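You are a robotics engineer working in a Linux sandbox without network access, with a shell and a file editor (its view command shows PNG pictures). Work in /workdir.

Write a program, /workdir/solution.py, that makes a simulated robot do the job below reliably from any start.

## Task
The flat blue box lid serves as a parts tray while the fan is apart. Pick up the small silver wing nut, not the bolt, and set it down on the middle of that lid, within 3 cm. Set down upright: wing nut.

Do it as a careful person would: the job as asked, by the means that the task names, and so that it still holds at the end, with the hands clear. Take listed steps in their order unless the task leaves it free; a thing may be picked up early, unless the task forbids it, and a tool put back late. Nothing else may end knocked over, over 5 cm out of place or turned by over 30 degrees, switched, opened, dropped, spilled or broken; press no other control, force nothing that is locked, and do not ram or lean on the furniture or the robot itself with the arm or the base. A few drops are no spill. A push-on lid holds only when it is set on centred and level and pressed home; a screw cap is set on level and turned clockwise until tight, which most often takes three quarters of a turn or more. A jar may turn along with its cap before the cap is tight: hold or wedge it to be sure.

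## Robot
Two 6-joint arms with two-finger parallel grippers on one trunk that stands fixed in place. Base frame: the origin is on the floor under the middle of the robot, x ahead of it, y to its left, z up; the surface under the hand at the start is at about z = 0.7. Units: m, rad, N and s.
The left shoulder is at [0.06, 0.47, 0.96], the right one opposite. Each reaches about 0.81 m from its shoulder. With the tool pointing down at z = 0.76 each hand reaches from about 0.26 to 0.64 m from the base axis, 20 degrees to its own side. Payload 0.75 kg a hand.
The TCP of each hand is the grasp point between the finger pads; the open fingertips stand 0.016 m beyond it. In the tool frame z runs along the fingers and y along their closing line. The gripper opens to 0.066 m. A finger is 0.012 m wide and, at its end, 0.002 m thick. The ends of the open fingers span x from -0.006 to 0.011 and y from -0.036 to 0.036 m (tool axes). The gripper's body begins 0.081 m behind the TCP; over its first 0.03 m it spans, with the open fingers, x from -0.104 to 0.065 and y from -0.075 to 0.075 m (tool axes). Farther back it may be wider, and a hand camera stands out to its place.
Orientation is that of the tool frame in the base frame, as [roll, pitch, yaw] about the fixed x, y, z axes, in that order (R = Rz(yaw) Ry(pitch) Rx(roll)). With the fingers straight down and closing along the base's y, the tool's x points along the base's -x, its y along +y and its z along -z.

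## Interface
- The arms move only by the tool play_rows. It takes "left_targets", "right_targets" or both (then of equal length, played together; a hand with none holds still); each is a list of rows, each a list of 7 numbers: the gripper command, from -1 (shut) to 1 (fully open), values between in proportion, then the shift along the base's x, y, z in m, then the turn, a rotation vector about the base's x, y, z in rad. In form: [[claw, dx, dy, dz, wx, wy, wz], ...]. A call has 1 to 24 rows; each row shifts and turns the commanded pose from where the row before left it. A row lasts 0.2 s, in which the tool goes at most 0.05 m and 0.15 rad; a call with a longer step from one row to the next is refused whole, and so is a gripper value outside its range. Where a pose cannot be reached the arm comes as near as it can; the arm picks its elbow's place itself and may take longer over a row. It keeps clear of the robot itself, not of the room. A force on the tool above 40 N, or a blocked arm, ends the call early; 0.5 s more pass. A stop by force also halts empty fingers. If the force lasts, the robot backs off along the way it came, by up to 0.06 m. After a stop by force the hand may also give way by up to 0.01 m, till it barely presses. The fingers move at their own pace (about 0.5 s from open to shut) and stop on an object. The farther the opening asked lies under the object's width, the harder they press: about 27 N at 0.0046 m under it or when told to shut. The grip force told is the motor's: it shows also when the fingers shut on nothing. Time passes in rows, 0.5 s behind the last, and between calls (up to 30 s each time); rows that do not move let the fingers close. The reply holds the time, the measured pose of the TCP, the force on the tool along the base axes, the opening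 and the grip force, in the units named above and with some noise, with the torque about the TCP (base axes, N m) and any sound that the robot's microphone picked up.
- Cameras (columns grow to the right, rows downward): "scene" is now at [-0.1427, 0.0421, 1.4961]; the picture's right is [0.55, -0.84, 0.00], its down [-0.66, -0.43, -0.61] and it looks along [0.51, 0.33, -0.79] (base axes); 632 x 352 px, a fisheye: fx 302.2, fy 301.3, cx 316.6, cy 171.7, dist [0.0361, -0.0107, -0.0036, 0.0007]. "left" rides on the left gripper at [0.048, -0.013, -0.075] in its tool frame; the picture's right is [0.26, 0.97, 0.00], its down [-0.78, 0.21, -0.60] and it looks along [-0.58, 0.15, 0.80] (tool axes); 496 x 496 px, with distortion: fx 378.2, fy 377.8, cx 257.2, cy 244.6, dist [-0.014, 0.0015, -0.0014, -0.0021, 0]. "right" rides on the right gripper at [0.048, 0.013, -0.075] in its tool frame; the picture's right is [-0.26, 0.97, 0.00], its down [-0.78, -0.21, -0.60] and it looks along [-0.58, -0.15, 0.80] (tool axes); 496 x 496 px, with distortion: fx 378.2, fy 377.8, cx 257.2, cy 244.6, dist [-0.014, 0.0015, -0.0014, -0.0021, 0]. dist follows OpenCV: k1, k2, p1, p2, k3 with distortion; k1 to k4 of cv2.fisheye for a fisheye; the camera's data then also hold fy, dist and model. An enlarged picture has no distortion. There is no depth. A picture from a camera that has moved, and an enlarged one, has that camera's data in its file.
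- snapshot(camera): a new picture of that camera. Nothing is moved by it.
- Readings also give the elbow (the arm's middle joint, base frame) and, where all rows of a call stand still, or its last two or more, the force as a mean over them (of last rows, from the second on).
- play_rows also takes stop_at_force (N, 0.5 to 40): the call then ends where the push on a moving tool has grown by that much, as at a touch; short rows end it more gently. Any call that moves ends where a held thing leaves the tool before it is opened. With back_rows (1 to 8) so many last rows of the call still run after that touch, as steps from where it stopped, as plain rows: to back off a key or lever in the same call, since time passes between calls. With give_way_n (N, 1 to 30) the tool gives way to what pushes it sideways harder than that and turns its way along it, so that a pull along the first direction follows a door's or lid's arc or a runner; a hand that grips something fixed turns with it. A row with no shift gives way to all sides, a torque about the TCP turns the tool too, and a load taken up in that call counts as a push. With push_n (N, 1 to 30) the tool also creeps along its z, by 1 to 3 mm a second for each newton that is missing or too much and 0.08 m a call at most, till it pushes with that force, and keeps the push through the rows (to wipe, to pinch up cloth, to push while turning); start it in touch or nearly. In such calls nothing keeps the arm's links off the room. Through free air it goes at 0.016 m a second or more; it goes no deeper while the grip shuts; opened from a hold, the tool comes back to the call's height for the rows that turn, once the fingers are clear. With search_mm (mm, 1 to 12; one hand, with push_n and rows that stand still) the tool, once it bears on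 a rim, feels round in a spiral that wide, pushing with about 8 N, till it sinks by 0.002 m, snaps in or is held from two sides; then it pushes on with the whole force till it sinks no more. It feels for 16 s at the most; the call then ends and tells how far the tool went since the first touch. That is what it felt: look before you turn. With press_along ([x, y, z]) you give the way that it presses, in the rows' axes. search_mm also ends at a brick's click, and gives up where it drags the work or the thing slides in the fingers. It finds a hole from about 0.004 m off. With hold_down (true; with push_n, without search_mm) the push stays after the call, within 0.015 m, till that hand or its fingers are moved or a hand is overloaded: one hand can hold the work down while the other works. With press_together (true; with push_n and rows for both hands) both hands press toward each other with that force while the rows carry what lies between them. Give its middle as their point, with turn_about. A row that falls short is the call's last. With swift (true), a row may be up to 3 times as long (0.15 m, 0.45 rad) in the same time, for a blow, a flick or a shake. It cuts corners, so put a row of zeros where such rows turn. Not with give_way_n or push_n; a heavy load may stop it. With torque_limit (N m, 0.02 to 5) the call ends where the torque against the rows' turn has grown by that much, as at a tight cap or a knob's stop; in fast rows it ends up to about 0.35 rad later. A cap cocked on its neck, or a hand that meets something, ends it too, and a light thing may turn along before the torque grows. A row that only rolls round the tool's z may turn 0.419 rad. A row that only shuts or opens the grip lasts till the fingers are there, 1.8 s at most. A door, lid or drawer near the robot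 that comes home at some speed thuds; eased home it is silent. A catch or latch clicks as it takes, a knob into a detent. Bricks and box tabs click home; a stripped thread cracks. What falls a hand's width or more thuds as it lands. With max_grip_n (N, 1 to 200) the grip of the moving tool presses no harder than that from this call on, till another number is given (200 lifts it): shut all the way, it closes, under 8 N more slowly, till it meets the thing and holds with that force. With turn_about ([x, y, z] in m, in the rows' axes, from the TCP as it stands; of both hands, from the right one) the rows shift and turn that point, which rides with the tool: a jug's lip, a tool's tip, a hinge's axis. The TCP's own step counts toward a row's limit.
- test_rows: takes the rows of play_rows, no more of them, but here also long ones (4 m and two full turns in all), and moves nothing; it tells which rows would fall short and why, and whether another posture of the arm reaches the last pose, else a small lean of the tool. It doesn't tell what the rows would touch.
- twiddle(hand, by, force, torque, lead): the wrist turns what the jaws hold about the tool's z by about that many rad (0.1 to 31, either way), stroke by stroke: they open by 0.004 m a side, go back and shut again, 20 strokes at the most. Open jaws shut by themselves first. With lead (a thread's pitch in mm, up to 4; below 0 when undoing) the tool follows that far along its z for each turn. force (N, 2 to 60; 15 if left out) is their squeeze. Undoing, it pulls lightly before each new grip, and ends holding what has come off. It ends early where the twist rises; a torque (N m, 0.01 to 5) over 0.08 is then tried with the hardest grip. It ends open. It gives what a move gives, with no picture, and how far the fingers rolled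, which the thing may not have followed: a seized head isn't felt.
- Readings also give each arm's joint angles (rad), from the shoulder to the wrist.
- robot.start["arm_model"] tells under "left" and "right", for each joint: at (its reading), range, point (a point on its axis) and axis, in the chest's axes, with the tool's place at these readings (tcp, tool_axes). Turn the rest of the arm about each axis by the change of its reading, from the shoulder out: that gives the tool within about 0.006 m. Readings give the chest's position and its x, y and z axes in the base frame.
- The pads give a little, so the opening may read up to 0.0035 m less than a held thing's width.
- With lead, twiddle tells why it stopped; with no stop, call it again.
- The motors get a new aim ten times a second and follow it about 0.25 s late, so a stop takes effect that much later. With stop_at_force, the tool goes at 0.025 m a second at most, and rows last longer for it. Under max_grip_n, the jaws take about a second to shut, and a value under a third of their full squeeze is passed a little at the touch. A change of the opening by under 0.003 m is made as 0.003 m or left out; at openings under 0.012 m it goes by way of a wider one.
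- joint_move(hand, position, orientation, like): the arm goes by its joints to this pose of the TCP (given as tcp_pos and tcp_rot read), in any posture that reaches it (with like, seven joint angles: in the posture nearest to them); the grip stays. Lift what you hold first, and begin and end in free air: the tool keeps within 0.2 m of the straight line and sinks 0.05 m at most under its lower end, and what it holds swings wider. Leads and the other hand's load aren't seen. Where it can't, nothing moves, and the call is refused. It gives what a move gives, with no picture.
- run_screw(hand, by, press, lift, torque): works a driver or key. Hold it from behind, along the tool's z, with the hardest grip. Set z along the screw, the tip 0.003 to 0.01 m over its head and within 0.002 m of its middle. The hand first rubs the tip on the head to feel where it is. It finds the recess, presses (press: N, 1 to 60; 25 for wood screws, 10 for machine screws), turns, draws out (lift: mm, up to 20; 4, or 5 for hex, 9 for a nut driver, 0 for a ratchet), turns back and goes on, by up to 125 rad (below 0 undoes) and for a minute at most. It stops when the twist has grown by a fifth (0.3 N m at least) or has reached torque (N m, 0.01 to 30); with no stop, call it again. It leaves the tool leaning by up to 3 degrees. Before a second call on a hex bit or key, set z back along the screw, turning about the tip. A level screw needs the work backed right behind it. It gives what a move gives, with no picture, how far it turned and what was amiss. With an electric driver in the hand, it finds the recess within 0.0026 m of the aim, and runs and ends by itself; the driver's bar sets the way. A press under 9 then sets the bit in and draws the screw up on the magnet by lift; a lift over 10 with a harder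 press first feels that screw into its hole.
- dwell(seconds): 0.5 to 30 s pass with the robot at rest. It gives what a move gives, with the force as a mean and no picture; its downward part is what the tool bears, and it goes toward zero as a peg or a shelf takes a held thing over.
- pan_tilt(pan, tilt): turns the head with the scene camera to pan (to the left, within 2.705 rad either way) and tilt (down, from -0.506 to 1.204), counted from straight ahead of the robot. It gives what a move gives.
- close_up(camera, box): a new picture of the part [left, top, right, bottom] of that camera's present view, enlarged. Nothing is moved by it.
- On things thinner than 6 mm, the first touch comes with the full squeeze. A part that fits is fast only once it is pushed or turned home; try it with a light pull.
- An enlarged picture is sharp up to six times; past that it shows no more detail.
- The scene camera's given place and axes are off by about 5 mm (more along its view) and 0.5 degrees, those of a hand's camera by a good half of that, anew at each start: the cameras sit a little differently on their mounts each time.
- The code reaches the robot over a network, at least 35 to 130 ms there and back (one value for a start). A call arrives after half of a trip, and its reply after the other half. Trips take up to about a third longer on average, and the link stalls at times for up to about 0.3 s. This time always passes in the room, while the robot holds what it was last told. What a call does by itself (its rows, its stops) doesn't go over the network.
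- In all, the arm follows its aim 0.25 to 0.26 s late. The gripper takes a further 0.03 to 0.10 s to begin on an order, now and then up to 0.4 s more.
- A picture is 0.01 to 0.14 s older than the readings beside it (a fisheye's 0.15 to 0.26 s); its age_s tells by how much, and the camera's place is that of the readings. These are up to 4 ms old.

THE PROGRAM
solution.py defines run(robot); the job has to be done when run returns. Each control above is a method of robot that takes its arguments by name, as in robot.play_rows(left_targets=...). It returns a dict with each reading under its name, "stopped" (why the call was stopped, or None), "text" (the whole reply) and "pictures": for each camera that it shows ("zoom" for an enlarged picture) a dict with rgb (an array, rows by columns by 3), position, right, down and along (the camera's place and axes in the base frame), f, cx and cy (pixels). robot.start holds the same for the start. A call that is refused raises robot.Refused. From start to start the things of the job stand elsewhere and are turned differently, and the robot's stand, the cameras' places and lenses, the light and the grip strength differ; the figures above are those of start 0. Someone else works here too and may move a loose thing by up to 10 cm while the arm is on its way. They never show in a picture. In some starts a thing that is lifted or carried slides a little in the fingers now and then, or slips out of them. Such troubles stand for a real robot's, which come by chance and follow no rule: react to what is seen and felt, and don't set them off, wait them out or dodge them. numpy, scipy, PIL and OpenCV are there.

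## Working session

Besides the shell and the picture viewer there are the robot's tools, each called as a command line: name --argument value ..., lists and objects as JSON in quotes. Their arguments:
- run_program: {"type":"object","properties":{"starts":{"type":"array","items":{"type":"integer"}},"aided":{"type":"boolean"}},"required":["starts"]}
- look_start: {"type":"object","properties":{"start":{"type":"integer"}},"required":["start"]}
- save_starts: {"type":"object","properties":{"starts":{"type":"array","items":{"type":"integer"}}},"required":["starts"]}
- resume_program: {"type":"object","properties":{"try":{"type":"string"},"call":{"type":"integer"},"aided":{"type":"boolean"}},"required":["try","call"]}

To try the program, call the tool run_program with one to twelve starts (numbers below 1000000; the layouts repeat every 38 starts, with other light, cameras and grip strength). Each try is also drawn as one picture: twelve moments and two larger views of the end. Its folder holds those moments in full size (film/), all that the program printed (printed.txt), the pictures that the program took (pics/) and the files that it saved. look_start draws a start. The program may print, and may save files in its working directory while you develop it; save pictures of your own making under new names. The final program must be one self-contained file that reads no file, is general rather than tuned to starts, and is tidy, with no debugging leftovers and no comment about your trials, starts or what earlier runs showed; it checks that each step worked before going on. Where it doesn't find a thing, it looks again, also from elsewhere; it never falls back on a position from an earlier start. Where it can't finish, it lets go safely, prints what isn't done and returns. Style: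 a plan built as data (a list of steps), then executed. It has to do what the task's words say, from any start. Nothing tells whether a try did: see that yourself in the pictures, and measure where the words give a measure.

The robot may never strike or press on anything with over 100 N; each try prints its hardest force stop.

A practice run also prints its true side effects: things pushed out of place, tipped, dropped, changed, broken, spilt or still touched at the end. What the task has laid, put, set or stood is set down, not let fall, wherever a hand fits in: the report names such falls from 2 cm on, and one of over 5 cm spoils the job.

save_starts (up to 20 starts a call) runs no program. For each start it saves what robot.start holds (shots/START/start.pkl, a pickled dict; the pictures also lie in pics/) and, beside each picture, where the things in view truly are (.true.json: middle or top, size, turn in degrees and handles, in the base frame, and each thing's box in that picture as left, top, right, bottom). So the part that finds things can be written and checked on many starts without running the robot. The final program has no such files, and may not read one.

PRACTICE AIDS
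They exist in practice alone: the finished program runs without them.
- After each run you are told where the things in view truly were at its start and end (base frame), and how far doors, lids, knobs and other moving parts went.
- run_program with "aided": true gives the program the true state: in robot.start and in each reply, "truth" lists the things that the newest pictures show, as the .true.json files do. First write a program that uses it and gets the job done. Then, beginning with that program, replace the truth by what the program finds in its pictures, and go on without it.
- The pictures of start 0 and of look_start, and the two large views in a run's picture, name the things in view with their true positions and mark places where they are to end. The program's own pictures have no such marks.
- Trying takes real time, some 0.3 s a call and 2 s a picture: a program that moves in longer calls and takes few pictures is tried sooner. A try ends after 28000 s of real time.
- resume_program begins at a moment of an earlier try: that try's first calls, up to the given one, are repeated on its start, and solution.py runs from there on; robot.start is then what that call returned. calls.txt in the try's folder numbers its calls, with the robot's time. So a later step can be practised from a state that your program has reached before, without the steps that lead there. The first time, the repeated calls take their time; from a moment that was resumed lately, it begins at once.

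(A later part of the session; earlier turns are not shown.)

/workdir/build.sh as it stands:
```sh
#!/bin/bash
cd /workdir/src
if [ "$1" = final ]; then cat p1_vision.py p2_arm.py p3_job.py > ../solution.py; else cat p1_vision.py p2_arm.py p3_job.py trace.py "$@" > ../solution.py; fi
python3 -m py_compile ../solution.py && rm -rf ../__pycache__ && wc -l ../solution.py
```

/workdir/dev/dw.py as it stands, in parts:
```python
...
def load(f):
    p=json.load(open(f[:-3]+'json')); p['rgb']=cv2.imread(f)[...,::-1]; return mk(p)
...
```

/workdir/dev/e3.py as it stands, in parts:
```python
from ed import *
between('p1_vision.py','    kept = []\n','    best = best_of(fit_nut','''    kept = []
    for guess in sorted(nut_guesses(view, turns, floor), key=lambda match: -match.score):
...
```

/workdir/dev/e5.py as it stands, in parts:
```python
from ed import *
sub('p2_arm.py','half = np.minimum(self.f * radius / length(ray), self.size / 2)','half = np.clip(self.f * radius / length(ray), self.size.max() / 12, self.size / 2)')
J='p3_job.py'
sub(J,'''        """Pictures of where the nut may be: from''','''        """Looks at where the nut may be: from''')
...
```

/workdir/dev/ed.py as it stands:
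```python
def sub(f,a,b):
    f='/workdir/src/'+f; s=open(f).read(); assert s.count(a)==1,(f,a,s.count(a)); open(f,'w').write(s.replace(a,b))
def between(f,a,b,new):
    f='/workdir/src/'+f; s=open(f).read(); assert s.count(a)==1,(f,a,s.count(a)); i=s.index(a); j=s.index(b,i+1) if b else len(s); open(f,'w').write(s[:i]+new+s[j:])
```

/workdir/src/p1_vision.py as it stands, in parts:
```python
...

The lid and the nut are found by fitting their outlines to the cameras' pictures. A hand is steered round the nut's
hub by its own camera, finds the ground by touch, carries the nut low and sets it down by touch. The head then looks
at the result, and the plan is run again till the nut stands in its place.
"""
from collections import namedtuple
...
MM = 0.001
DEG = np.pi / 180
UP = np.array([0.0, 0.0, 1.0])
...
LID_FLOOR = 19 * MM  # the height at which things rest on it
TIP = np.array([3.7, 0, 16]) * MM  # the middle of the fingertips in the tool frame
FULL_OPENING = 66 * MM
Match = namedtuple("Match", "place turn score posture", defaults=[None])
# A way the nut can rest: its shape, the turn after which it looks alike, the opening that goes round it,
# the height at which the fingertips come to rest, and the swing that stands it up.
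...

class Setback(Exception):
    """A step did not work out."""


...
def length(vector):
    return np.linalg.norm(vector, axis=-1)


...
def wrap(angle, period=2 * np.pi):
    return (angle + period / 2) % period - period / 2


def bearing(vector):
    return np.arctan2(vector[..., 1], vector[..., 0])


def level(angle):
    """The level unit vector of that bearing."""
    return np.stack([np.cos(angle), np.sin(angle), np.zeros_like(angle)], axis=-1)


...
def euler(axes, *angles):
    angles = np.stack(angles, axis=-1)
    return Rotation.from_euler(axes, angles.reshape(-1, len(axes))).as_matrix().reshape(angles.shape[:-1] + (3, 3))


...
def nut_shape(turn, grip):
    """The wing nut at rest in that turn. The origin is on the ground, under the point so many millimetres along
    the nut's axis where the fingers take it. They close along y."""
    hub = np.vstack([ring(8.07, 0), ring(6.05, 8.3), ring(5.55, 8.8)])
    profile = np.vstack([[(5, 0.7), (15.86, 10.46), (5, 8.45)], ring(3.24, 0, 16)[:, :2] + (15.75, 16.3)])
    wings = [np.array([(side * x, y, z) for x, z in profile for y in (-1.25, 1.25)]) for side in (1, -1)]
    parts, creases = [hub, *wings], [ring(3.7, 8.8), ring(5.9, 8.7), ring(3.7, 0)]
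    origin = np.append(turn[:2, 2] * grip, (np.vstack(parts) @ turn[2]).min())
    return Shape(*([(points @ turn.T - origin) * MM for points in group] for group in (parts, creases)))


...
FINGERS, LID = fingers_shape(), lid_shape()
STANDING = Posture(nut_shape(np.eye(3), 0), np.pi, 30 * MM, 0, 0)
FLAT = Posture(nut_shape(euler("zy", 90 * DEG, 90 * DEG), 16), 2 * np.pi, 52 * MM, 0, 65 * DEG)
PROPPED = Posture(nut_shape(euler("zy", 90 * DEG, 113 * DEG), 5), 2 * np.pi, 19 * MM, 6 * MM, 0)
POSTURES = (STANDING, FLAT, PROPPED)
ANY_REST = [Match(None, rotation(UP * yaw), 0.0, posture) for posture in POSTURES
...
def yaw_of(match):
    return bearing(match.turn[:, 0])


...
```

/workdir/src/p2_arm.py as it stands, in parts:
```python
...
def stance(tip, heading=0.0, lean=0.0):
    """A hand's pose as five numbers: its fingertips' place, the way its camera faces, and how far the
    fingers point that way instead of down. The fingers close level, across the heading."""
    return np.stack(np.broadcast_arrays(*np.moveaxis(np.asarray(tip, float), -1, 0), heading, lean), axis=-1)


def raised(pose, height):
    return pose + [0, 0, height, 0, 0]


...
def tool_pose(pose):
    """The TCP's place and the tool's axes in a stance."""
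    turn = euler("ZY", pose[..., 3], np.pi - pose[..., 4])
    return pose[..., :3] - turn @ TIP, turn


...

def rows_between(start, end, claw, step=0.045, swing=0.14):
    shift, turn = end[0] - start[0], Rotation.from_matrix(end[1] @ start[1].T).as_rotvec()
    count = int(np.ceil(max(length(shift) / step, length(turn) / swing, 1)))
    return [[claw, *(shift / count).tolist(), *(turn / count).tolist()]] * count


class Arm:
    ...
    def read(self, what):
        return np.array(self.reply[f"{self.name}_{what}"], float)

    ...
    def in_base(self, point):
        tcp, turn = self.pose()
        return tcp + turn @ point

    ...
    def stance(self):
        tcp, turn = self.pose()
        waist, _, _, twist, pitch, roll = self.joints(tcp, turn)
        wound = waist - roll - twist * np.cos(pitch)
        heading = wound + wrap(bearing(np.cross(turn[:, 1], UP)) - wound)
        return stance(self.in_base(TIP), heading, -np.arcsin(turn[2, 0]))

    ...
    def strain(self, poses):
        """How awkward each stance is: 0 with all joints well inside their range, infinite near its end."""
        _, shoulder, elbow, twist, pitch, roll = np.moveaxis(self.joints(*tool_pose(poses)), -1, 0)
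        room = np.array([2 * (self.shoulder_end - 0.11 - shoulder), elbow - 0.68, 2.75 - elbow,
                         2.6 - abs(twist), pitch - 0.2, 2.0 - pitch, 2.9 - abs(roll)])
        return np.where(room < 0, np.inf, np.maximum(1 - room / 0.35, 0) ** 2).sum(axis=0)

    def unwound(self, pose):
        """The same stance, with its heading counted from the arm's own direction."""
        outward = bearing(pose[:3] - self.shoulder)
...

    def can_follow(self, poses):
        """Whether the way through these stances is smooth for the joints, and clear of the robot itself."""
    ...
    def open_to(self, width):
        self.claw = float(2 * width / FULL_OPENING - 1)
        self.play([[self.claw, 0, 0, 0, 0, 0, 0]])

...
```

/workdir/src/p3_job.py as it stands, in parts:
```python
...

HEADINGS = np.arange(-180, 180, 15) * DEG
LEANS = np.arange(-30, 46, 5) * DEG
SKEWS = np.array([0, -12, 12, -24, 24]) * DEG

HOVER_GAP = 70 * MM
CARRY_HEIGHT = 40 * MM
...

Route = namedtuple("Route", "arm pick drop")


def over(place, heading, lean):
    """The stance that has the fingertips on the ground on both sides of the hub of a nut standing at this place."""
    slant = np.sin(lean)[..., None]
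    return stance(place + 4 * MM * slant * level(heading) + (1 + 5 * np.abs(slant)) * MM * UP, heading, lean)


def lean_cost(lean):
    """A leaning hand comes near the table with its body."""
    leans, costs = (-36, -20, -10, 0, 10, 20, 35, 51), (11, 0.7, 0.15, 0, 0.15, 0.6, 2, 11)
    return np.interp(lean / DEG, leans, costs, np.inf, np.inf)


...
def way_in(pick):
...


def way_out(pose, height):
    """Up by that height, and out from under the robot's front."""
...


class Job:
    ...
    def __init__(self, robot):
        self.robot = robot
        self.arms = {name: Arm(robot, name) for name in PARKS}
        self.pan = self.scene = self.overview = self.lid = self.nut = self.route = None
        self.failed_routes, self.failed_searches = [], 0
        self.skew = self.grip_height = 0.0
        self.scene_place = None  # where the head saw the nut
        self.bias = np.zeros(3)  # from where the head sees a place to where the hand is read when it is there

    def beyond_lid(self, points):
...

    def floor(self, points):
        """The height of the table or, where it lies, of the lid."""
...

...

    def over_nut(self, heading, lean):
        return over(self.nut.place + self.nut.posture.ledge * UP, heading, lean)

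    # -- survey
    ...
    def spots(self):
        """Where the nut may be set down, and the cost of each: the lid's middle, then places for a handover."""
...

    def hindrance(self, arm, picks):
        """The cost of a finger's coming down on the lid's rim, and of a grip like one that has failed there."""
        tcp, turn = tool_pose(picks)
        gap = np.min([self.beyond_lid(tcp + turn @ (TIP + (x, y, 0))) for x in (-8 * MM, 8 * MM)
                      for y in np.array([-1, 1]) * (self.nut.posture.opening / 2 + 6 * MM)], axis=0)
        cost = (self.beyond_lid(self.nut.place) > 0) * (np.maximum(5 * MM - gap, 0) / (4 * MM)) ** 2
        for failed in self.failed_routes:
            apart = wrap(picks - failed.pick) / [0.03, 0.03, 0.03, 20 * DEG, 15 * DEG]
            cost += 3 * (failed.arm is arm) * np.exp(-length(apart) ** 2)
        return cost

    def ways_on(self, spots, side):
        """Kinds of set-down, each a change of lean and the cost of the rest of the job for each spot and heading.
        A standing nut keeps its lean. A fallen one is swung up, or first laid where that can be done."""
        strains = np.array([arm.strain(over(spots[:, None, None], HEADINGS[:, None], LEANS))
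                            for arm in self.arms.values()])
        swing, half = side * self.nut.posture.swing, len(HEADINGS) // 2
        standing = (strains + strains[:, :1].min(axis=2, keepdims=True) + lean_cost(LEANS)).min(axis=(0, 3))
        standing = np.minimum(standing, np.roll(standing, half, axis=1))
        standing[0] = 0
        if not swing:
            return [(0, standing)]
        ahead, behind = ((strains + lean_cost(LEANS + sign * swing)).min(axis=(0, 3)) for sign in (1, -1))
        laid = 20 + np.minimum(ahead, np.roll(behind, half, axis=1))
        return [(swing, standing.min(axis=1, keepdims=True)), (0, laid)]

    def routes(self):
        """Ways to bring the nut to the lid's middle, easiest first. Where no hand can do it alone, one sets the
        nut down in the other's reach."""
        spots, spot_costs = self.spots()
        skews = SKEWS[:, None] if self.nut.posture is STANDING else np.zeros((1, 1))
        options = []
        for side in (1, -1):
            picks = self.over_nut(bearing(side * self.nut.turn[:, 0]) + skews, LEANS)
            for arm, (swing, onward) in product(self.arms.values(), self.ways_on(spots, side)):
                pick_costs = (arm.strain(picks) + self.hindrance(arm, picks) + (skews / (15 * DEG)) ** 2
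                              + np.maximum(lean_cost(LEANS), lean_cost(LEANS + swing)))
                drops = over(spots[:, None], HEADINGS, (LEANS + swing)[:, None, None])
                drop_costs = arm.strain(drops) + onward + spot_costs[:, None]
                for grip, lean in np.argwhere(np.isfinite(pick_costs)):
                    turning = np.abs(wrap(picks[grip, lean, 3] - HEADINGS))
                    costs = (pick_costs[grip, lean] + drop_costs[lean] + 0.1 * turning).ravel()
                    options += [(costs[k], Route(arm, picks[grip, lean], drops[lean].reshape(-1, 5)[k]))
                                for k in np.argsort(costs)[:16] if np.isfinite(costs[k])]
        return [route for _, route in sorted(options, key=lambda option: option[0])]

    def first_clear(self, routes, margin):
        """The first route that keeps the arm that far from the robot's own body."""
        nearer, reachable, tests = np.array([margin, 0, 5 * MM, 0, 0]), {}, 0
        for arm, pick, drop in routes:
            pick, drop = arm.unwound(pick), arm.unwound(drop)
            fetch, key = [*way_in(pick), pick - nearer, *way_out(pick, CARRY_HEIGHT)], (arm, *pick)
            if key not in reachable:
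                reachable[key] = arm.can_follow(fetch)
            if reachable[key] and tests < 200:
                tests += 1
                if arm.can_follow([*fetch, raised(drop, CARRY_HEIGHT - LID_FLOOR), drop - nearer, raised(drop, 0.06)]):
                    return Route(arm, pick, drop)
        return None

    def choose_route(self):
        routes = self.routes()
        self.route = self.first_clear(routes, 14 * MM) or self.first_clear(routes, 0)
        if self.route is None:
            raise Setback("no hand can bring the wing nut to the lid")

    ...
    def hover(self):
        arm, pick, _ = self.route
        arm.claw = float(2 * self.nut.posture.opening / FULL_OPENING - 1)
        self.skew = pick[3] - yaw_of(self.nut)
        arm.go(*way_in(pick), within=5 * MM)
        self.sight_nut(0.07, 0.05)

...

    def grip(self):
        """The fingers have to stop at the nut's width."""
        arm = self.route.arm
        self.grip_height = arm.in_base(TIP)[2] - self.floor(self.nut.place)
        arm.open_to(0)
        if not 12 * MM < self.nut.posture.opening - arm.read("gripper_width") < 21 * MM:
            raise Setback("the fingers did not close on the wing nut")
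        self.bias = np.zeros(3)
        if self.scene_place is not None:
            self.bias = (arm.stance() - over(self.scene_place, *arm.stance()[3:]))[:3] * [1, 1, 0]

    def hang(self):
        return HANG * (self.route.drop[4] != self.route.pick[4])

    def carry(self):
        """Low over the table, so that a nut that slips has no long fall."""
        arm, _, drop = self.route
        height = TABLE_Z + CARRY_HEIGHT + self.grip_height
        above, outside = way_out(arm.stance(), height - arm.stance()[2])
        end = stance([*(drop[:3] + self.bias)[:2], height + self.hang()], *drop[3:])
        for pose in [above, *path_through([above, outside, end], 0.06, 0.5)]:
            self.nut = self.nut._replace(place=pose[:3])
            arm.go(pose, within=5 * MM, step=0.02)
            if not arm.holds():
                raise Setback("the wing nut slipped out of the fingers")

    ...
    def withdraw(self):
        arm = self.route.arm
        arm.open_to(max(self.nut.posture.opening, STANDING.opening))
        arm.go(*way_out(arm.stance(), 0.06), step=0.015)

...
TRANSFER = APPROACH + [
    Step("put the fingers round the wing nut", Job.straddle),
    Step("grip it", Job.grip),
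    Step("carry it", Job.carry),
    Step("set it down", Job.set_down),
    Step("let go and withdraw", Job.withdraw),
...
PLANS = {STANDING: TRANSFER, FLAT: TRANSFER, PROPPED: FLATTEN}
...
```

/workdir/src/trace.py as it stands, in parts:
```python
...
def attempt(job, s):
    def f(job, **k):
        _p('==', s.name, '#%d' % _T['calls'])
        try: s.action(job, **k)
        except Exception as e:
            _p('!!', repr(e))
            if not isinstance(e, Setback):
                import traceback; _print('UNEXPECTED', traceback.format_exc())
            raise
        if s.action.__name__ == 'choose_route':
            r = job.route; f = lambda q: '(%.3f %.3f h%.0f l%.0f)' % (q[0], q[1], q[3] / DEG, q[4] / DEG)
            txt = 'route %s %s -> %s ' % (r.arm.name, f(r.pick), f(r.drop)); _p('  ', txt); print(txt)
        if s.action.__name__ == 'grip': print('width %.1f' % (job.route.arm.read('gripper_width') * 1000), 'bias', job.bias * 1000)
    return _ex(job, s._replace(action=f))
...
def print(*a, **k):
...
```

```bash
cd /workdir; cp -r src dev/src_v4; cd dev; cat > /tmp/e.py <<'E'
from ed import *
between('p1_vision.py','''# A way the nut can rest''','''

class Setback''','''# A way the nut can rest: its shape, the turn after which it looks alike, the grips that it offers, the height at
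# which the fingertips come to rest, and the swing that stands it up.
Posture = namedtuple("Posture", "shape period grips ledge swing")
# A way to take the nut: the hand's heading against the nut's, the opening that goes round it, the height at which
# the pads meet it, and how much less welcome it is than the best.
Grip = namedtuple("Grip", "skew opening height cost")
''')
between('p1_vision.py','''STANDING = Posture(''','''POSTURES = (''','''BY_THE_HUB = [Grip(skew * DEG, 30 * MM, 4 * MM, (skew / 15) ** 2) for skew in (0, -12, 12, -24, 24)]
BY_THE_WING_TIPS = Grip(90 * DEG, 52 * MM, 14 * MM, 2.5)
STANDING = Posture(nut_shape(np.eye(3), 0), np.pi, (*BY_THE_HUB, BY_THE_WING_TIPS), 0, 0)
FLAT = Posture(nut_shape(euler("zy", 90 * DEG, 90 * DEG), 16), 2 * np.pi, (Grip(0, 52 * MM, 4 * MM, 0),), 0, 65 * DEG)
PROPPED = Posture(nut_shape(euler("zy", 90 * DEG, 113 * DEG), 5), 2 * np.pi, (Grip(0, 19 * MM, 4 * MM, 0),), 6 * MM, 0)
''')
sub('p1_vision.py','''where the fingers take it. They close along y."""''','''where the fingers take it. In a grip without skew they close along y."""''')
sub('p3_job.py','''SKEWS = np.array([0, -12, 12, -24, 24]) * DEG
''','')
sub('p3_job.py','''HEADINGS = np.arange(-180, 180, 15) * DEG
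''','''HEADING_STEP = 15 * DEG
HEADINGS = np.arange(-12, 12) * HEADING_STEP
''')
sub('p3_job.py','"arm pick drop"','"arm grip pick drop"')
between('p3_job.py','''def over(place''','''def lean_cost''','''def over(place, heading, lean, height=4 * MM):
    """The stance that has the fingertips on the ground, and the pads on both sides of a point so high over it."""
    slant = np.sin(lean)[..., None]
    return stance(place + height * slant * level(heading) + (1 + 5 * np.abs(slant)) * MM * UP, heading, lean)


''')
sub('p3_job.py','''    def over_nut(self, heading, lean):
        return over(self.nut.place + self.nut.posture.ledge * UP, heading, lean)
''','''    def over_nut(self, grip, heading, lean):
        return over(self.nut.place + self.nut.posture.ledge * UP, heading, lean, grip.height)
''')
between('p3_job.py','''    def hindrance(self''','''    def ways_on(self''','''    def hindrance(self, arm, grip, picks):
        """The cost of a finger's coming down on the lid's rim, and of a grip like one that has failed there."""
        tcp, turn = tool_pose(picks)
        corners = [TIP + (a * x * MM, b * (grip.opening / 2 + y * MM), -z * MM)
                   for x, y, z in ((5, 3, 0), (9, 8, 20)) for a, b in product((1, -1), repeat=2)]
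        gap = np.min([self.beyond_lid(tcp + turn @ corner) for corner in corners], axis=0)
        cost = (self.beyond_lid(self.nut.place) > 0) * (np.maximum(5 * MM - gap, 0) / (4 * MM)) ** 2
        for failed in self.failed_routes:
            apart = wrap(picks - failed.pick) / [0.03, 0.03, 0.03, 20 * DEG, 15 * DEG]
            cost += 3 * (failed.arm is arm) * np.exp(-length(apart) ** 2)
            cost += 1.5 * (failed.grip.opening == grip.opening) * np.exp(-length(apart[:, :3]) ** 2)
        return cost

''')
between('p3_job.py','''        skews = SKEWS''','''    def choose_route(self''','''        options = []
        for side in (1, -1):
            for arm, (swing, onward) in product(self.arms.values(), self.ways_on(spots, side)):
                drops = over(spots[:, None], HEADINGS, (LEANS + swing)[:, None, None])
                drop_costs = arm.strain(drops) + spot_costs[:, None]
                for grip in self.nut.posture.grips:
                    picks = self.over_nut(grip, bearing(side * self.nut.turn[:, 0]) + grip.skew, LEANS)
                    pick_costs = (arm.strain(picks) + self.hindrance(arm, grip, picks) + grip.cost
                                  + np.maximum(lean_cost(LEANS), lean_cost(LEANS + swing)))
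                    after = (np.roll(onward, round(grip.skew / HEADING_STEP), axis=1)
                             + 0.1 * np.abs(wrap(picks[0, 3] - HEADINGS)))
                    for lean in np.flatnonzero(np.isfinite(pick_costs)):
                        costs = (pick_costs[lean] + drop_costs[lean] + after).ravel()
                        options += [(costs[k], Route(arm, grip, picks[lean], drops[lean].reshape(-1, 5)[k]))
                                    for k in np.argsort(costs)[:16] if np.isfinite(costs[k])]
        return [route for _, route in sorted(options, key=lambda option: option[0])]

    def first_clear(self, routes, margin):
        """The first route that keeps the arm that far from the robot's own body."""
        nearer, reachable, tests = np.array([margin, 0, 5 * MM, 0, 0]), {}, 0
        for arm, grip, pick, drop in routes:
            pick, drop = arm.unwound(pick), arm.unwound(drop)
            fetch, key = [*way_in(pick), pick - nearer, *way_out(pick, CARRY_HEIGHT)], (arm, *pick)
            if key not in reachable:
                reachable[key] = arm.can_follow(fetch)
            if reachable[key] and tests < 200:
                tests += 1
                if arm.can_follow([*fetch, raised(drop, CARRY_HEIGHT - LID_FLOOR), drop - nearer, raised(drop, 0.06)]):
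                    return Route(arm, grip, pick, drop)
        return None

''')
sub('p3_job.py','''        arm, pick, _ = self.route
        arm.claw = float(2 * self.nut.posture.opening / FULL_OPENING - 1)
''','''        arm, grip, pick, _ = self.route
        arm.claw = claw_for(grip.opening)
''')
sub('p3_job.py','''        arm, pick, _ = self.route
        heading = pick[3] + wrap(yaw_of(self.nut) + self.skew - pick[3], np.pi)
        pose = self.over_nut(heading, pick[4])
''','''        arm, grip, pick, _ = self.route
        heading = pick[3] + wrap(yaw_of(self.nut) + grip.skew - pick[3], np.pi)
        pose = self.over_nut(grip, heading, pick[4])
''')
sub('p3_job.py','''        self.skew = pick[3] - yaw_of(self.nut)
''','')
sub('p3_job.py','self.skew = self.grip_height = 0.0','self.grip_height = 0.0')
between('p3_job.py','''    def grip(self):''','''    def hang(self)''','''    def take_hold(self):
        """The fingers have to stop at the nut's width."""
        arm, grip, _, _ = self.route
        self.grip_height = arm.in_base(TIP)[2] - self.floor(self.nut.place)
        arm.open_to(0)
        if not 12 * MM < grip.opening - arm.read("gripper_width") < 21 * MM:
            raise Setback("the fingers did not close on the wing nut")
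        self.bias = np.zeros(3)
        if self.scene_place is not None:
            self.bias = (arm.stance() - over(self.scene_place, *arm.stance()[3:], grip.height))[:3] * [1, 1, 0]

''')
sub('p3_job.py','Job.grip)','Job.take_hold)')
s=open('/workdir/src/p3_job.py').read(); assert s.count('arm, _, drop = self.route')==2
open('/workdir/src/p3_job.py','w').write(s.replace('arm, _, drop = self.route','arm, _, _, drop = self.route'))
sub('p3_job.py','''        arm.open_to(max(self.nut.posture.opening, STANDING.opening))
''','''        arm.open_to(max(self.route.grip.opening, BY_THE_HUB[0].opening))
''')
sub('p2_arm.py','''        self.claw = float(2 * width / FULL_OPENING - 1)
''','''        self.claw = claw_for(width)
''')
sub('p2_arm.py','''def rows_between(''','''def claw_for(opening):
    return float(2 * opening / FULL_OPENING - 1)


def rows_between(''')
sub('p1_vision.py','''A hand is steered round the nut's
hub by its own camera, finds the ground by touch, carries the nut low and sets it down by touch. The head then looks
at the result, and the plan is run again till the nut stands in its place.
''','''A hand is steered round the nut
by its own camera, finds the ground by touch, carries the nut low and sets it down by touch. The head then looks at
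the result, and the plan is run again till the nut stands in its place.
''')
sub('trace.py',"== 'grip'","== 'take_hold'")
sub('trace.py',"'route %s %s -> %s ' % (r.arm.name,","'route %s s%.0f %s -> %s ' % (r.arm.name, r.grip.skew / DEG,")
E
PYTHONPATH=. python3 /tmp/e.py; cd ..; python3 - <<'E'
import pickle,glob
s=pickle.load(open(sorted(glob.glob('/workdir/shots/*/start.pkl'))[0],'rb'))
import numpy as np
def plain(x):
    if isinstance(x,dict): return {k:plain(v) for k,v in x.items()}
    return np.asarray(x).tolist()
print({k:list(v) for k,v in s['arm_model'].items()})
E
grep -n "skew\|opening" src/p3_job.py | cut -c1-150; python3 - <<'E'
import pickle,glob,numpy as np
for f in sorted(glob.glob('/workdir/shots/*/start.pkl'))[:3]:
    s=pickle.load(open(f,'rb')); m=s['arm_model']['right']; print(np.round(m['at'],3),np.round(m['range'][1],3), np.round(m['point'][1],3))
E
```

```text
{'left': ['at', 'range', 'point', 'axis', 'slides', 'tcp', 'tool_axes'], 'right': ['at', 'range', 'point', 'axis', 'slides', 'tcp', 'tool_axes']}
176:        corners = [TIP + (a * x * MM, b * (grip.opening / 2 + y * MM), -z * MM)
183:            cost += 1.5 * (failed.grip.opening == grip.opening) * np.exp(-length(apart[:, :3]) ** 2)
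211:                    picks = self.over_nut(grip, bearing(side * self.nut.turn[:, 0]) + grip.skew, LEANS)
214:                    after = (np.roll(onward, round(grip.skew / HEADING_STEP), axis=1)
272:        arm.claw = claw_for(grip.opening)
279:        heading = pick[3] + wrap(yaw_of(self.nut) + grip.skew - pick[3], np.pi)
320:        if not 12 * MM < grip.opening - arm.read("gripper_width") < 21 * MM:
353:        arm.open_to(max(self.route.grip.opening, BY_THE_HUB[0].opening))
[ 5.230e-01  1.570e-01  0.000e+00  1.775e+00 -1.000e-03  1.221e+00
  5.210e-01] [-1.815  1.222] [ 0.06 -0.47  0.  ]
[ 0.782  0.478  0.     1.436 -0.     1.242  0.78 ] [-1.815  1.222] [ 0.06 -0.47  0.  ]
[ 0.828  0.628  0.     1.18  -0.     1.35   0.826] [-1.815  1.222] [ 0.06 -0.47  0.  ]
```

```bash
cd /workdir; python3 - <<'E'
import pickle,glob,numpy as np
s=pickle.load(open(sorted(glob.glob('/workdir/shots/*/start.pkl'))[0],'rb'))
m={h:{k:np.asarray(s['arm_model'][h][k],float).round(5).tolist() for k in('point','tcp','range')} for h in('left','right')}
open('/workdir/src/t_resume.py','w').write('''
# dev: fill in what a resumed start lacks
_r1 = run
def run(robot):
    if 'left' not in robot.start.get('pictures', {}):
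        st = robot.dwell(seconds=0.5); st = dict(st); st['pictures'] = {h: robot.snapshot(camera=h)['pictures'][h] for h in ('left', 'right')}
        m = %r
        for h in m: m[h]['at'] = st[h + '_joint angles']
        st['arm_model'] = m; robot.start = st
    _r1(robot)
''' % m)
open('/workdir/src/t_tips.py','w').write('''
# dev: only the wing tip grip
STANDING = STANDING._replace(grips=(BY_THE_WING_TIPS,))
POSTURES = (STANDING, FLAT, PROPPED)
ANY_REST = [r._replace(posture=STANDING) if r.posture.period < 4 else r for r in ANY_REST]
PLANS[STANDING] = TRANSFER
''')
E
./build.sh t_resume.py
```

```text
1111 ../solution.py
```

resume_program --try "028_start303" --call 23 --aided true

```text
start 303: the program ran to its end; ended at 176 s after 123 calls; force stops 0; side effects: none; picture: runs/031_start303/film.png
truly, at the start (base frame, m): wing nut middle [0.417, -0.139, 0.71], turned 4.0 degrees; box lid middle [0.465, 0.133, 0.712], turned 91.0 degrees; bolt middle [0.5, -0.17, 0.709], turned -90.0 degrees; paint brush middle [0.61, -0.28, 0.708], turned 5.0 degrees; sponge middle [0.73, -0.115, 0.716]
truly, at the end (base frame, m): wing nut middle [0.471, 0.146, 0.729], turned 1.0 degrees; box lid middle [0.466, 0.149, 0.712], turned 90.0 degrees; bolt middle [0.5, -0.17, 0.709], turned -90.0 degrees; paint brush middle [0.61, -0.28, 0.708], turned 5.0 degrees; fourth rim clip of the small front guard middle [0.697, -0.473, 0.779], turned to 70.0 degrees (shut 0.0, open 70.0)
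truly, parts that move: fourth rim clip of the small front guard turns from 0 (shut) to 70 (open) degrees: 70 at the start, 70 to 70 on the way, 70 at the end
Could not come down to the wings: the hand rests on something.
Done: the wing nut stands 9 mm from the middle of the lid.
```

```bash
cd /workdir; grep -v "test\|^PRINT" runs/031_start303/trace.txt | cut -c1-150 | head -105
```

```text
== clear the view #0
== find the lid #0
   #3 lid 0.56 [462.7 130.7   0. ] [0.465, 0.133, 0.712]
== find the wing nut #3
   #4 nut 0.53 [368.5 -85.4  -3.7] P0 yaw 10 tilt 0.5 px/mm 1.9 cpu 1.4 ([0.369, -0.081, 0.71], 11.0, 0)
   #5 nut 0.54 [369.8 -85.6  -6. ] P0 yaw 9 tilt 1.7 px/mm 1.8 cpu 5.6 ([0.369, -0.081, 0.71], 11.0, 0)
== take the hands clear #5
== choose a hand and a route #5
   route right s90 (0.365 -0.081 h99 l15) -> (0.390 0.011 h75 l15) 
== see where the fingertips are #7
      #8 r n1 tip [ 363.6 -377.4  270.4] w 66.0 F [ 1.8  1.  -6.6] t 39.6  
                     true wing nut [0.369, -0.081, 0.71] 11.0 0
                     true box lid [0.465, 0.133, 0.712] 91.0 0
                     true bolt [0.5, -0.17, 0.709] -90.0 0
      #9 r n2 tip [ 357.9 -380.5  246.8] w 66.0 F [0.8 0.1 6.1] t 40.6  
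   #10 fingers 0.41 [ 2.  -3.2  0.9]
== hover over the wing nut #10
      #11 r n19 tip [ 361.3 -105.9   62.6] w 52.1 F [2.6 2.5 5.1] t 45.2  
      #12 r n2 tip [368.1 -99.3  67.7] w 52.1 F [-10.5 -11.5   3.6] t 46.2  
   #13 nut 0.55 [373.7 -80.1  -3.8] P0 yaw 11 tilt 0.6 px/mm 3.4 cpu 0.4 ([0.369, -0.081, 0.71], 11.0, 0)
== come nearer #13
      #14 r n5 tip [370.4 -80.3  34.9] w 52.1 F [-10.3 -11.4   6.3] t 48.3  
   #15 nut 0.65 [373.5 -81.7  -2.3] P0 yaw 11 tilt 1.3 px/mm 6.2 cpu 0.2 ([0.369, -0.081, 0.71], 11.0, 0)
== come down to the wings #15
      #16 r n3 tip [371.8 -74.7  23.2] w 51.8 F [ -7.5 -10.4  12.4] t 50.0  
                     true box lid [0.466, 0.137, 0.712] 91.0 0
      #17 r n2 tip [372.8 -73.4  22.9] w 51.2 F [ 5.6  3.2 19.2] t 51.0  
                     true box lid [0.467, 0.138, 0.712] 91.0 0
!! Setback('the hand rests on something')
== set down what the hand holds #17
== let go and back off #17
      #18 r n1 tip [372.7 -73.4  22.9] w 51.2 F [ 5.2  2.5 20.3] t 51.8  
      #19 r n7 tip [368.8 -78.5  66. ] w 52.1 F [-1.7  0.4 -9. ] t 53.8  
== clear the view #19
      #21 r n21 tip [ 367.7 -380.2  270.4] w 52.1 F [ 1.3  1.  -8.6] t 58.7  
== find the lid #21
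   #22 lid 0.56 [464.3 135.3   0. ] [0.467, 0.138, 0.712]
== find the wing nut #22
   #23 nut 0.53 [368.6 -85.2  -3.7] P0 yaw 10 tilt 0.8 px/mm 1.9 cpu 5.6 ([0.369, -0.081, 0.71], 11.0, 0)
   #24 nut 0.54 [369.6 -85.5  -5.7] P0 yaw 9 tilt 1.8 px/mm 1.8 cpu 5.2 ([0.369, -0.081, 0.71], 11.0, 0)
== take the hands clear #24
      #26 r n2 tip [ 359.7 -381.6  259.4] w 52.1 F [-0.1  1.1  4.4] t 71.0  
== choose a hand and a route #26
   route left s90 (0.367 -0.092 h-81 l30) -> (0.464 0.133 h-90 l30) 
== see where the fingertips are #28
      #29 l n1 tip [358.5 421.  265.6] w 66.0 F [ 1.  -0.7 -0.5] t 72.3  
      #30 l n2 tip [359.6 420.9 242.2] w 66.0 F [2.8 0.9 7.2] t 73.3  
   #31 fingers 0.44 [-0.6  1.5 -1. ]
== hover over the wing nut #31
      #32 l n18 tip [356.2 -50.8  52.6] w 52.1 F [ 3.3 -1.8  4.7] t 78.1  
      #33 l n2 tip [361.9 -54.7  60.4] w 52.1 F [-12.6  16.6   3.7] t 79.1  
   #34 nut 0.59 [369.6 -80.2  -5.3] P0 yaw 10 tilt 1.3 px/mm 3.6 cpu 0.4 ([0.369, -0.081, 0.71], 11.0, 0)
== come nearer #34
      #35 l n4 tip [366.8 -77.9  30.6] w 52.1 F [-11.5  18.7   6.6] t 81.0  
   #36 nut 0.63 [369.9 -80.2  -5.3] P0 yaw 11 tilt 1.2 px/mm 6.3 cpu 0.2 ([0.369, -0.081, 0.71], 11.0, 0)
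== come down to the wings #36
      #37 l n3 tip [369.7 -86.6  12. ] w 52.1 F [-10.8  19.4   7. ] t 82.6  
   #38 nut 0.58 [370.2 -80.9  -4.7] P0 yaw 11 tilt 0.8 px/mm 6.1 cpu 0.3 ([0.369, -0.081, 0.71], 11.0, 0)
== put the fingers round the wing nut #38
      #39 l n2 tip [371.3 -89.8  10.7] w 52.1 F [-13.5  20.2   6.6] t 84.1  
      #40 l n2 tip [371.2 -87.6   8.9] w 52.1 F [0.  1.2 3. ] t 85.1  
      #41 l n2 tip [369.7 -88.3   6.9] w 52.1 F [ 0.3 -0.2  4.7] t 86.1  
      #42 l n2 tip [370.4 -89.    5.4] w 52.1 F [-14.4  20.8   6.8] t 87.1  
      #43 l n2 tip [369.7 -88.7   3.9] w 52.1 F [  7.3 -10.6   3.1] t 88.1  
      #44 l n2 tip [370.  -89.1   4.1] w 51.8 F [-8.4 11.7  8.3] t 89.1  
      #45 l n2 tip [372.5 -88.5   3.9] w 51.8 F [-4.4  5.8  6.7] t 90.1  
                     true box lid [0.467, 0.139, 0.712] 91.0 0
      #46 l n2 tip [371.1 -89.1   2.9] w 52.1 F [-3.2  4.8  7.4] t 91.1  
      #47 l n2 tip [370.5 -88.9   2.9] w 52.1 F [-7.8 10.8  7.8] t 92.1  
      #48 l n2 tip [370.1 -89.    3. ] w 52.1 F [-7.1 10.1  8.9] t 93.2  
      #49 l n1 tip [371.2 -88.3   2.7] w 51.8 F [-6.7  8.5  7.4] t 94.0  
   #50 nut 0.55 [370.2 -80.7  -4.4] P0 yaw 11 tilt 0.6 px/mm 6.0 cpu 0.3 ([0.369, -0.081, 0.71], 11.0, 0)
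      #51 l n2 tip [369.9 -86.4   9.2] w 52.1 F [ 12.5 -20.6 -11.3] t 95.4  
                     true box lid [0.467, 0.14, 0.712] 91.0 0
      #52 l n2 tip [367.1 -82.7   7.7] w 52.1 F [ 14.8 -21.9  -9.2] t 96.4  
      #53 l n2 tip [369.1 -81.9   8. ] w 52.1 F [-13.5  20.1   6.1] t 97.4  
      #54 l n2 tip [368.  -82.8   7.2] w 52.1 F [-13.1  19.9   7.5] t 98.4  
      #55 l n2 tip [367.9 -83.3   6.2] w 51.8 F [  8.6 -14.5   3. ] t 99.4  
      #56 l n2 tip [368.2 -83.3   6.1] w 51.8 F [-5.2 10.4  6.1] t 100.4  
                     true box lid [0.467, 0.141, 0.712] 91.0 0
      #57 l n2 tip [368.2 -83.5   5.9] w 52.1 F [-6.3  6.9  6.2] t 101.4  
      #58 l n2 tip [368.1 -83.6   5.8] w 52.1 F [-1.2  0.9  7.2] t 102.4  
      #59 l n2 tip [368.  -83.5   5.7] w 51.8 F [-10.8  12.3   9.9] t 103.4  
      #60 l n2 tip [367.9 -83.2   5.1] w 51.8 F [ 3.5 -7.3  7.9] t 104.4  
      #61 l n2 tip [368.  -84.5   5.7] w 52.1 F [  5.7 -10.1   8.8] t 105.4  
      #62 l n2 tip [368.2 -84.1   5.5] w 51.8 F [ 0.5 -6.2  8.5] t 106.4  
      #63 l n2 tip [368.3 -82.6   4.8] w 51.8 F [-5.3  3.3 11.2] t 107.5  
                     true box lid [0.467, 0.142, 0.712] 91.0 0
      #64 l n2 tip [368.3 -83.    5.4] w 52.1 F [ 2.2 -6.9 11.5] t 108.5  
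                     true box lid [0.468, 0.142, 0.712] 91.0 0
      #65 l n2 tip [368.2 -82.6   5. ] w 52.1 F [-5.1  6.  14.5] t 109.5  
      #66 l n1 tip [368.3 -82.4   4.8] w 51.8 F [  6.3 -14.6   9. ] t 110.3  
   #67 nut 0.64 [370.5 -80.4  -4.4] P0 yaw 11 tilt 0.5 px/mm 5.6 cpu 0.3 ([0.369, -0.081, 0.71], 11.0, 0)
      #68 l n2 tip [366.2 -75.6   4.8] w 52.1 F [ 11.3 -18.6  -8.3] t 111.7  
                     true box lid [0.468, 0.148, 0.712] 90.0 0
      #69 l n2 tip [367.3 -77.4   2.6] w 52.1 F [-13.3  21.1   6.6] t 112.8  
      #70 l n2 tip [368.1 -80.7   1.7] w 52.1 F [-6.4 12.2  7.3] t 113.8  
      #71 l n2 tip [368.2 -79.3  -0.1] w 52.1 F [-10.9  14.4   6. ] t 114.8  
      #72 l n2 tip [367.6 -79.8  -0.3] w 52.1 F [-8.8 13.5  7.3] t 115.8  
      #73 l n2 tip [367.8 -80.1  -0.7] w 52.1 F [-12.5  17.5   9.3] t 116.8  
      #74 l n2 tip [367.8 -80.3  -0.9] w 52.1 F [-9.5 16.7 10.7] t 117.7  
      #75 l n1 tip [367.8 -80.3  -0.9] w 52.1 F [-3.9  4.6  4.4] t 118.5  
   #76 nut 0.70 [370.8 -80.4  -4.4] P0 yaw 12 tilt 0.6 px/mm 5.3 cpu 0.3 ([0.369, -0.081, 0.71], 11.0, 0)
      #77 l n2 tip [367.8 -78.4   8.6] w 52.1 F [ 12.6 -20.5 -11. ] t 120.0  
                     true box lid [0.468, 0.149, 0.712] 90.0 0
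```

```bash
cd /workdir; grep -v "test\|^PRINT" runs/031_start303/trace.txt | cut -c1-150 | sed -n '112,150p' | grep "true wing\|==\|width"; ./build.sh t_tips.py
```

```text
== grip it #88
                     true wing nut [0.37, -0.081, 0.71] 11.0 0
== carry it #89
                     true wing nut [0.37, -0.081, 0.744] 11.0 0
                     true wing nut [0.37, -0.08, 0.749] 11.0 0
                     true wing nut [0.39, -0.038, 0.751] 8.0 1
                     true wing nut [0.412, 0.009, 0.75] 7.0 1
                     true wing nut [0.43, 0.057, 0.749] 5.0 2
                     true wing nut [0.451, 0.101, 0.748] 3.0 2
                     true wing nut [0.47, 0.147, 0.748] 1.0 2
== set it down #96
                     true wing nut [0.472, 0.148, 0.747] 0.0 3
                     true wing nut [0.472, 0.148, 0.745] 1.0 3
                     true wing nut [0.471, 0.147, 0.743] 0.0 3
                     true wing nut [0.47, 0.147, 0.74] 1.0 2
                     true wing nut [0.472, 0.147, 0.738] 1.0 3
                     true wing nut [0.472, 0.146, 0.736] 0.0 3
                     true wing nut [0.471, 0.147, 0.734] 0.0 3
1107 ../solution.py
```

run_program --starts '[123,124,125,126,127,128,129,130,131,132]' --aided true

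```text
start 123: the program ran to its end; ended at 89 s after 76 calls; force stops 0; side effects: none; picture: runs/032_start123/film.png
truly, at the start (base frame, m): wing nut middle [0.342, -0.12, 0.71], turned 27.0 degrees; box lid middle [0.489, 0.213, 0.712], turned -6.0 degrees; bolt middle [0.55, -0.17, 0.709], turned -90.0 degrees
truly, at the end (base frame, m): wing nut middle [0.491, 0.213, 0.729], turned 18.0 degrees; box lid middle [0.492, 0.213, 0.712], turned -6.0 degrees; paint brush middle [0.66, -0.28, 0.708], turned 5.0 degrees; fourth rim clip of the small front guard middle [0.747, -0.473, 0.779], turned to 70.0 degrees (shut 0.0, open 70.0)
truly, parts that move: fourth rim clip of the small front guard turns from 0 (shut) to 70 (open) degrees: 70 at the start, 70 to 70 on the way, 70 at the end
Done: the wing nut stands 1 mm from the middle of the lid.

start 124: the program ran to its end; ended at 72 s after 62 calls; force stops 0; side effects: none; picture: runs/032_start124/film.png
truly, at the start (base frame, m): wing nut middle [0.273, -0.073, 0.71], turned 178.0 degrees; box lid middle [0.374, 0.169, 0.712], turned 21.0 degrees; bolt middle [0.45, -0.12, 0.709], turned -90.0 degrees; paint brush middle [0.56, -0.23, 0.708], turned 5.0 degrees
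truly, at the end (base frame, m): wing nut middle [0.381, 0.177, 0.729], turned 170.0 degrees; box lid middle [0.371, 0.169, 0.712], turned 22.0 degrees; fourth rim clip of the small front guard middle [0.647, -0.423, 0.779], turned to 70.0 degrees (shut 0.0, open 70.0); paint brush middle [0.56, -0.23, 0.708], turned 5.0 degrees; bolt middle [0.45, -0.12, 0.709], turned -90.0 degrees; black sling bag middle [0.531, -0.696, 0.722]
truly, parts that move: fourth rim clip of the small front guard turns from 0 (shut) to 70 (open) degrees: 70 at the start, 70 to 70 on the way, 70 at the end
Done: the wing nut stands 10 mm from the middle of the lid.

start 125: the program ran to its end; ended at 182 s after 135 calls; force stops 0; side effects: none; picture: runs/032_start125/film.png
truly, at the start (base frame, m): wing nut middle [0.349, -0.151, 0.71], turned 88.0 degrees; box lid middle [0.404, 0.119, 0.712], turned -144.0 degrees; bolt middle [0.5, -0.17, 0.709], turned -90.0 degrees; paint brush middle [0.61, -0.28, 0.708], turned 5.0 degrees; sponge middle [0.73, -0.115, 0.716]
truly, at the end (base frame, m): wing nut middle [0.404, 0.1, 0.729], turned 86.0 degrees; box lid middle [0.403, 0.107, 0.712], turned -144.0 degrees; bolt middle [0.5, -0.17, 0.709], turned -90.0 degrees; paint brush middle [0.61, -0.28, 0.708], turned 5.0 degrees; fourth rim clip of the small front guard middle [0.697, -0.473, 0.779], turned to 70.0 degrees (shut 0.0, open 70.0)
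truly, parts that move: fourth rim clip of the small front guard turns from 0 (shut) to 70 (open) degrees: 70 at the start, 70 to 70 on the way, 70 at the end
Could not hover over the wing nut: the wing nut is not where it was.
Done: the wing nut stands 6 mm from the middle of the lid.

start 126: the program ran to its end; ended at 86 s after 72 calls; force stops 0; side effects: none; picture: runs/032_start126/film.png
truly, at the start (base frame, m): wing nut middle [0.356, -0.107, 0.71], turned 17.0 degrees; box lid middle [0.368, 0.141, 0.712], turned -14.0 degrees; bolt middle [0.45, -0.17, 0.709], turned -90.0 degrees; paint brush middle [0.56, -0.28, 0.708], turned 5.0 degrees; washing up bowl middle [0.79, 0.14, 0.775], turned -90.0 degrees; sponge middle [0.68, -0.115, 0.716]
truly, at the end (base frame, m): wing nut middle [0.37, 0.15, 0.729], turned -16.0 degrees; box lid middle [0.37, 0.14, 0.712], turned -14.0 degrees; paint brush middle [0.56, -0.28, 0.708], turned 5.0 degrees; bolt middle [0.45, -0.17, 0.709], turned -90.0 degrees; fourth rim clip of the small front guard middle [0.647, -0.473, 0.779], turned to 70.0 degrees (shut 0.0, open 70.0)
truly, parts that move: fourth rim clip of the small front guard turns from 0 (shut) to 70 (open) degrees: 70 at the start, 70 to 70 on the way, 70 at the end
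Done: the wing nut stands 9 mm from the middle of the lid.

start 127: the program ran to its end; ended at 177 s after 138 calls; force stops 0; side effects: none; picture: runs/032_start127/film.png
truly, at the start (base frame, m): wing nut middle [0.459, -0.104, 0.71], turned -34.0 degrees; box lid middle [0.441, 0.14, 0.712], turned 8.0 degrees; bolt middle [0.5, -0.12, 0.709], turned -90.0 degrees; paint brush middle [0.61, -0.23, 0.708], turned 5.0 degrees; sponge middle [0.73, -0.065, 0.716]
truly, at the end (base frame, m): wing nut middle [0.427, 0.144, 0.729], turned -30.0 degrees; box lid middle [0.439, 0.138, 0.712], turned 9.0 degrees; fourth rim clip of the small front guard middle [0.697, -0.423, 0.779], turned to 70.0 degrees (shut 0.0, open 70.0); paint brush middle [0.61, -0.23, 0.708], turned 5.0 degrees; bolt middle [0.5, -0.12, 0.709], turned -90.0 degrees
truly, parts that move: fourth rim clip of the small front guard turns from 0 (shut) to 70 (open) degrees: 70 at the start, 70 to 70 on the way, 70 at the end
Could not come nearer: the wing nut is not where it was.
Done: the wing nut stands 12 mm from the middle of the lid.

start 128: the program ran to its end; ended at 138 s after 520 calls; force stops 0; side effects: none; picture: runs/032_start128/film.png
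truly, at the start (base frame, m): box lid middle [0.34, 0.038, 0.712], turned -162.0 degrees; paint brush middle [0.56, -0.33, 0.708], turned 5.0 degrees; bolt middle [0.45, -0.22, 0.709], turned -90.0 degrees; fourth rim clip of the small front guard middle [0.647, -0.523, 0.779], turned to 70.0 degrees (shut 0.0, open 70.0); sponge middle [0.68, -0.165, 0.716]
truly, at the end (base frame, m): wing nut middle [0.24, -0.207, 0.71], turned 177.0 degrees; box lid middle [0.34, 0.038, 0.712], turned -162.0 degrees; bolt middle [0.45, -0.22, 0.709], turned -90.0 degrees; paint brush middle [0.56, -0.33, 0.708], turned 5.0 degrees; fourth rim clip of the small front guard middle [0.647, -0.523, 0.779], turned to 70.0 degrees (shut 0.0, open 70.0)
truly, parts that move: fourth rim clip of the small front guard turns from 0 (shut) to 70 (open) degrees: 70 at the start, 70 to 70 on the way, 70 at the end
Could not choose a hand and a route: no hand can bring the wing nut to the lid.
Could not choose a hand and a route: no hand can bring the wing nut to the lid.
Could not choose a hand and a route: no hand can bring the wing nut to the lid.
Could not choose a hand and a route: no hand can bring the wing nut to the lid.
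Could not choose a hand and a route: no hand can bring the wing nut to the lid.
Could not choose a hand and a route: no hand can bring the wing nut to the lid.
Could not choose a hand and a route: no hand can bring the wing nut to the lid.
Could not choose a hand and a route: no hand can bring the wing nut to the lid.
Could not choose a hand and a route: no hand can bring the wing nut to the lid.
Could not choose a hand and a route: no hand can bring the wing nut to the lid.
Could not choose a hand and a route: no hand can bring the wing nut to the lid.
Could not choose a hand and a route: no hand can bring the wing nut to the lid.
Not done: the wing nut was not seen to stand on the middle of the lid.

start 129: the program ran to its end; ended at 139 s after 114 calls; force stops 0; side effects: none; picture: runs/032_start129/film.png
truly, at the start (base frame, m): wing nut middle [0.318, -0.166, 0.71], turned 137.0 degrees; box lid middle [0.455, 0.125, 0.712], turned -162.0 degrees; bolt middle [0.55, -0.17, 0.709], turned -90.0 degrees; paint brush middle [0.66, -0.28, 0.708], turned 5.0 degrees
truly, at the end (base frame, m): wing nut middle [0.464, 0.127, 0.729], turned 3.0 degrees; box lid middle [0.461, 0.125, 0.712], turned -162.0 degrees; bolt middle [0.55, -0.17, 0.709], turned -90.0 degrees; paint brush middle [0.66, -0.28, 0.708], turned 5.0 degrees
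truly, parts that move: fourth rim clip of the small front guard turns from 0 (shut) to 70 (open) degrees: 70 at the start, 70 to 70 on the way, 70 at the end
Done: the wing nut stands 6 mm from the middle of the lid.

start 130: the program ran to its end; ended at 141 s after 123 calls; force stops 0; side effects: none; picture: runs/032_start130/film.png
truly, at the start (base frame, m): box lid middle [0.407, 0.108, 0.712], turned -140.0 degrees; bolt middle [0.5, -0.22, 0.709], turned -90.0 degrees; paint brush middle [0.61, -0.33, 0.708], turned 5.0 degrees; sponge middle [0.73, -0.165, 0.716]
truly, at the end (base frame, m): wing nut middle [0.402, 0.103, 0.729], turned -167.0 degrees; box lid middle [0.403, 0.107, 0.712], turned -140.0 degrees; bolt middle [0.5, -0.22, 0.709], turned -90.0 degrees; paint brush middle [0.61, -0.33, 0.708], turned 5.0 degrees; fourth rim clip of the small front guard middle [0.697, -0.523, 0.779], turned to 70.0 degrees (shut 0.0, open 70.0)
truly, parts that move: fourth rim clip of the small front guard turns from 0 (shut) to 70 (open) degrees: 70 at the start, 70 to 70 on the way, 70 at the end
Done: the wing nut stands 3 mm from the middle of the lid.

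start 131: the program ran to its end; ended at 181 s after 141 calls; force stops 0; side effects: none; picture: runs/032_start131/film.png
truly, at the start (base frame, m): wing nut middle [0.335, -0.168, 0.71], turned -156.0 degrees; box lid middle [0.361, 0.149, 0.712], turned 66.0 degrees; bolt middle [0.45, -0.17, 0.709], turned -90.0 degrees; paint brush middle [0.56, -0.28, 0.708], turned 5.0 degrees; washing up bowl middle [0.79, 0.14, 0.775], turned -90.0 degrees; sponge middle [0.68, -0.115, 0.716]
truly, at the end (base frame, m): wing nut middle [0.368, 0.148, 0.729], turned -165.0 degrees; box lid middle [0.367, 0.149, 0.712], turned 66.0 degrees; paint brush middle [0.56, -0.28, 0.708], turned 5.0 degrees; bolt middle [0.45, -0.17, 0.709], turned -90.0 degrees; fourth rim clip of the small front guard middle [0.647, -0.473, 0.779], turned to 70.0 degrees (shut 0.0, open 70.0)
truly, parts that move: fourth rim clip of the small front guard turns from 0 (shut) to 70 (open) degrees: 70 at the start, 70 to 70 on the way, 70 at the end
Could not come nearer: the wing nut is not where it was.
Done: the wing nut stands 2 mm from the middle of the lid.

start 132: the program ran to its end; ended at 171 s after 729 calls; force stops 0; side effects: none; picture: runs/032_start132/film.png
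truly, at the start (base frame, m): wing nut middle [0.245, -0.06, 0.71], turned 171.0 degrees; box lid middle [0.38, 0.225, 0.712], turned -172.0 degrees; bolt middle [0.45, -0.12, 0.709], turned -90.0 degrees; paint brush middle [0.56, -0.23, 0.708], turned 5.0 degrees
truly, at the end (base frame, m): wing nut middle [0.245, -0.06, 0.71], turned 171.0 degrees; box lid middle [0.38, 0.225, 0.712], turned -172.0 degrees; fourth rim clip of the small front guard middle [0.647, -0.423, 0.779], turned to 70.0 degrees (shut 0.0, open 70.0); paint brush middle [0.56, -0.23, 0.708], turned 5.0 degrees; black sling bag middle [0.531, -0.696, 0.722]
truly, parts that move: fourth rim clip of the small front guard turns from 0 (shut) to 70 (open) degrees: 70 at the start, 70 to 70 on the way, 70 at the end
Could not choose a hand and a route: no hand can bring the wing nut to the lid.
Could not choose a hand and a route: no hand can bring the wing nut to the lid.
Could not choose a hand and a route: no hand can bring the wing nut to the lid.
Could not choose a hand and a route: no hand can bring the wing nut to the lid.
Could not choose a hand and a route: no hand can bring the wing nut to the lid.
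Could not choose a hand and a route: no hand can bring the wing nut to the lid.
Could not choose a hand and a route: no hand can bring the wing nut to the lid.
Could not choose a hand and a route: no hand can bring the wing nut to the lid.
Could not choose a hand and a route: no hand can bring the wing nut to the lid.
Could not choose a hand and a route: no hand can bring the wing nut to the lid.
Could not choose a hand and a route: no hand can bring the wing nut to the lid.
Could not choose a hand and a route: no hand can bring the wing nut to the lid.
Not done: the wing nut was not seen to stand on the middle of the lid.
```

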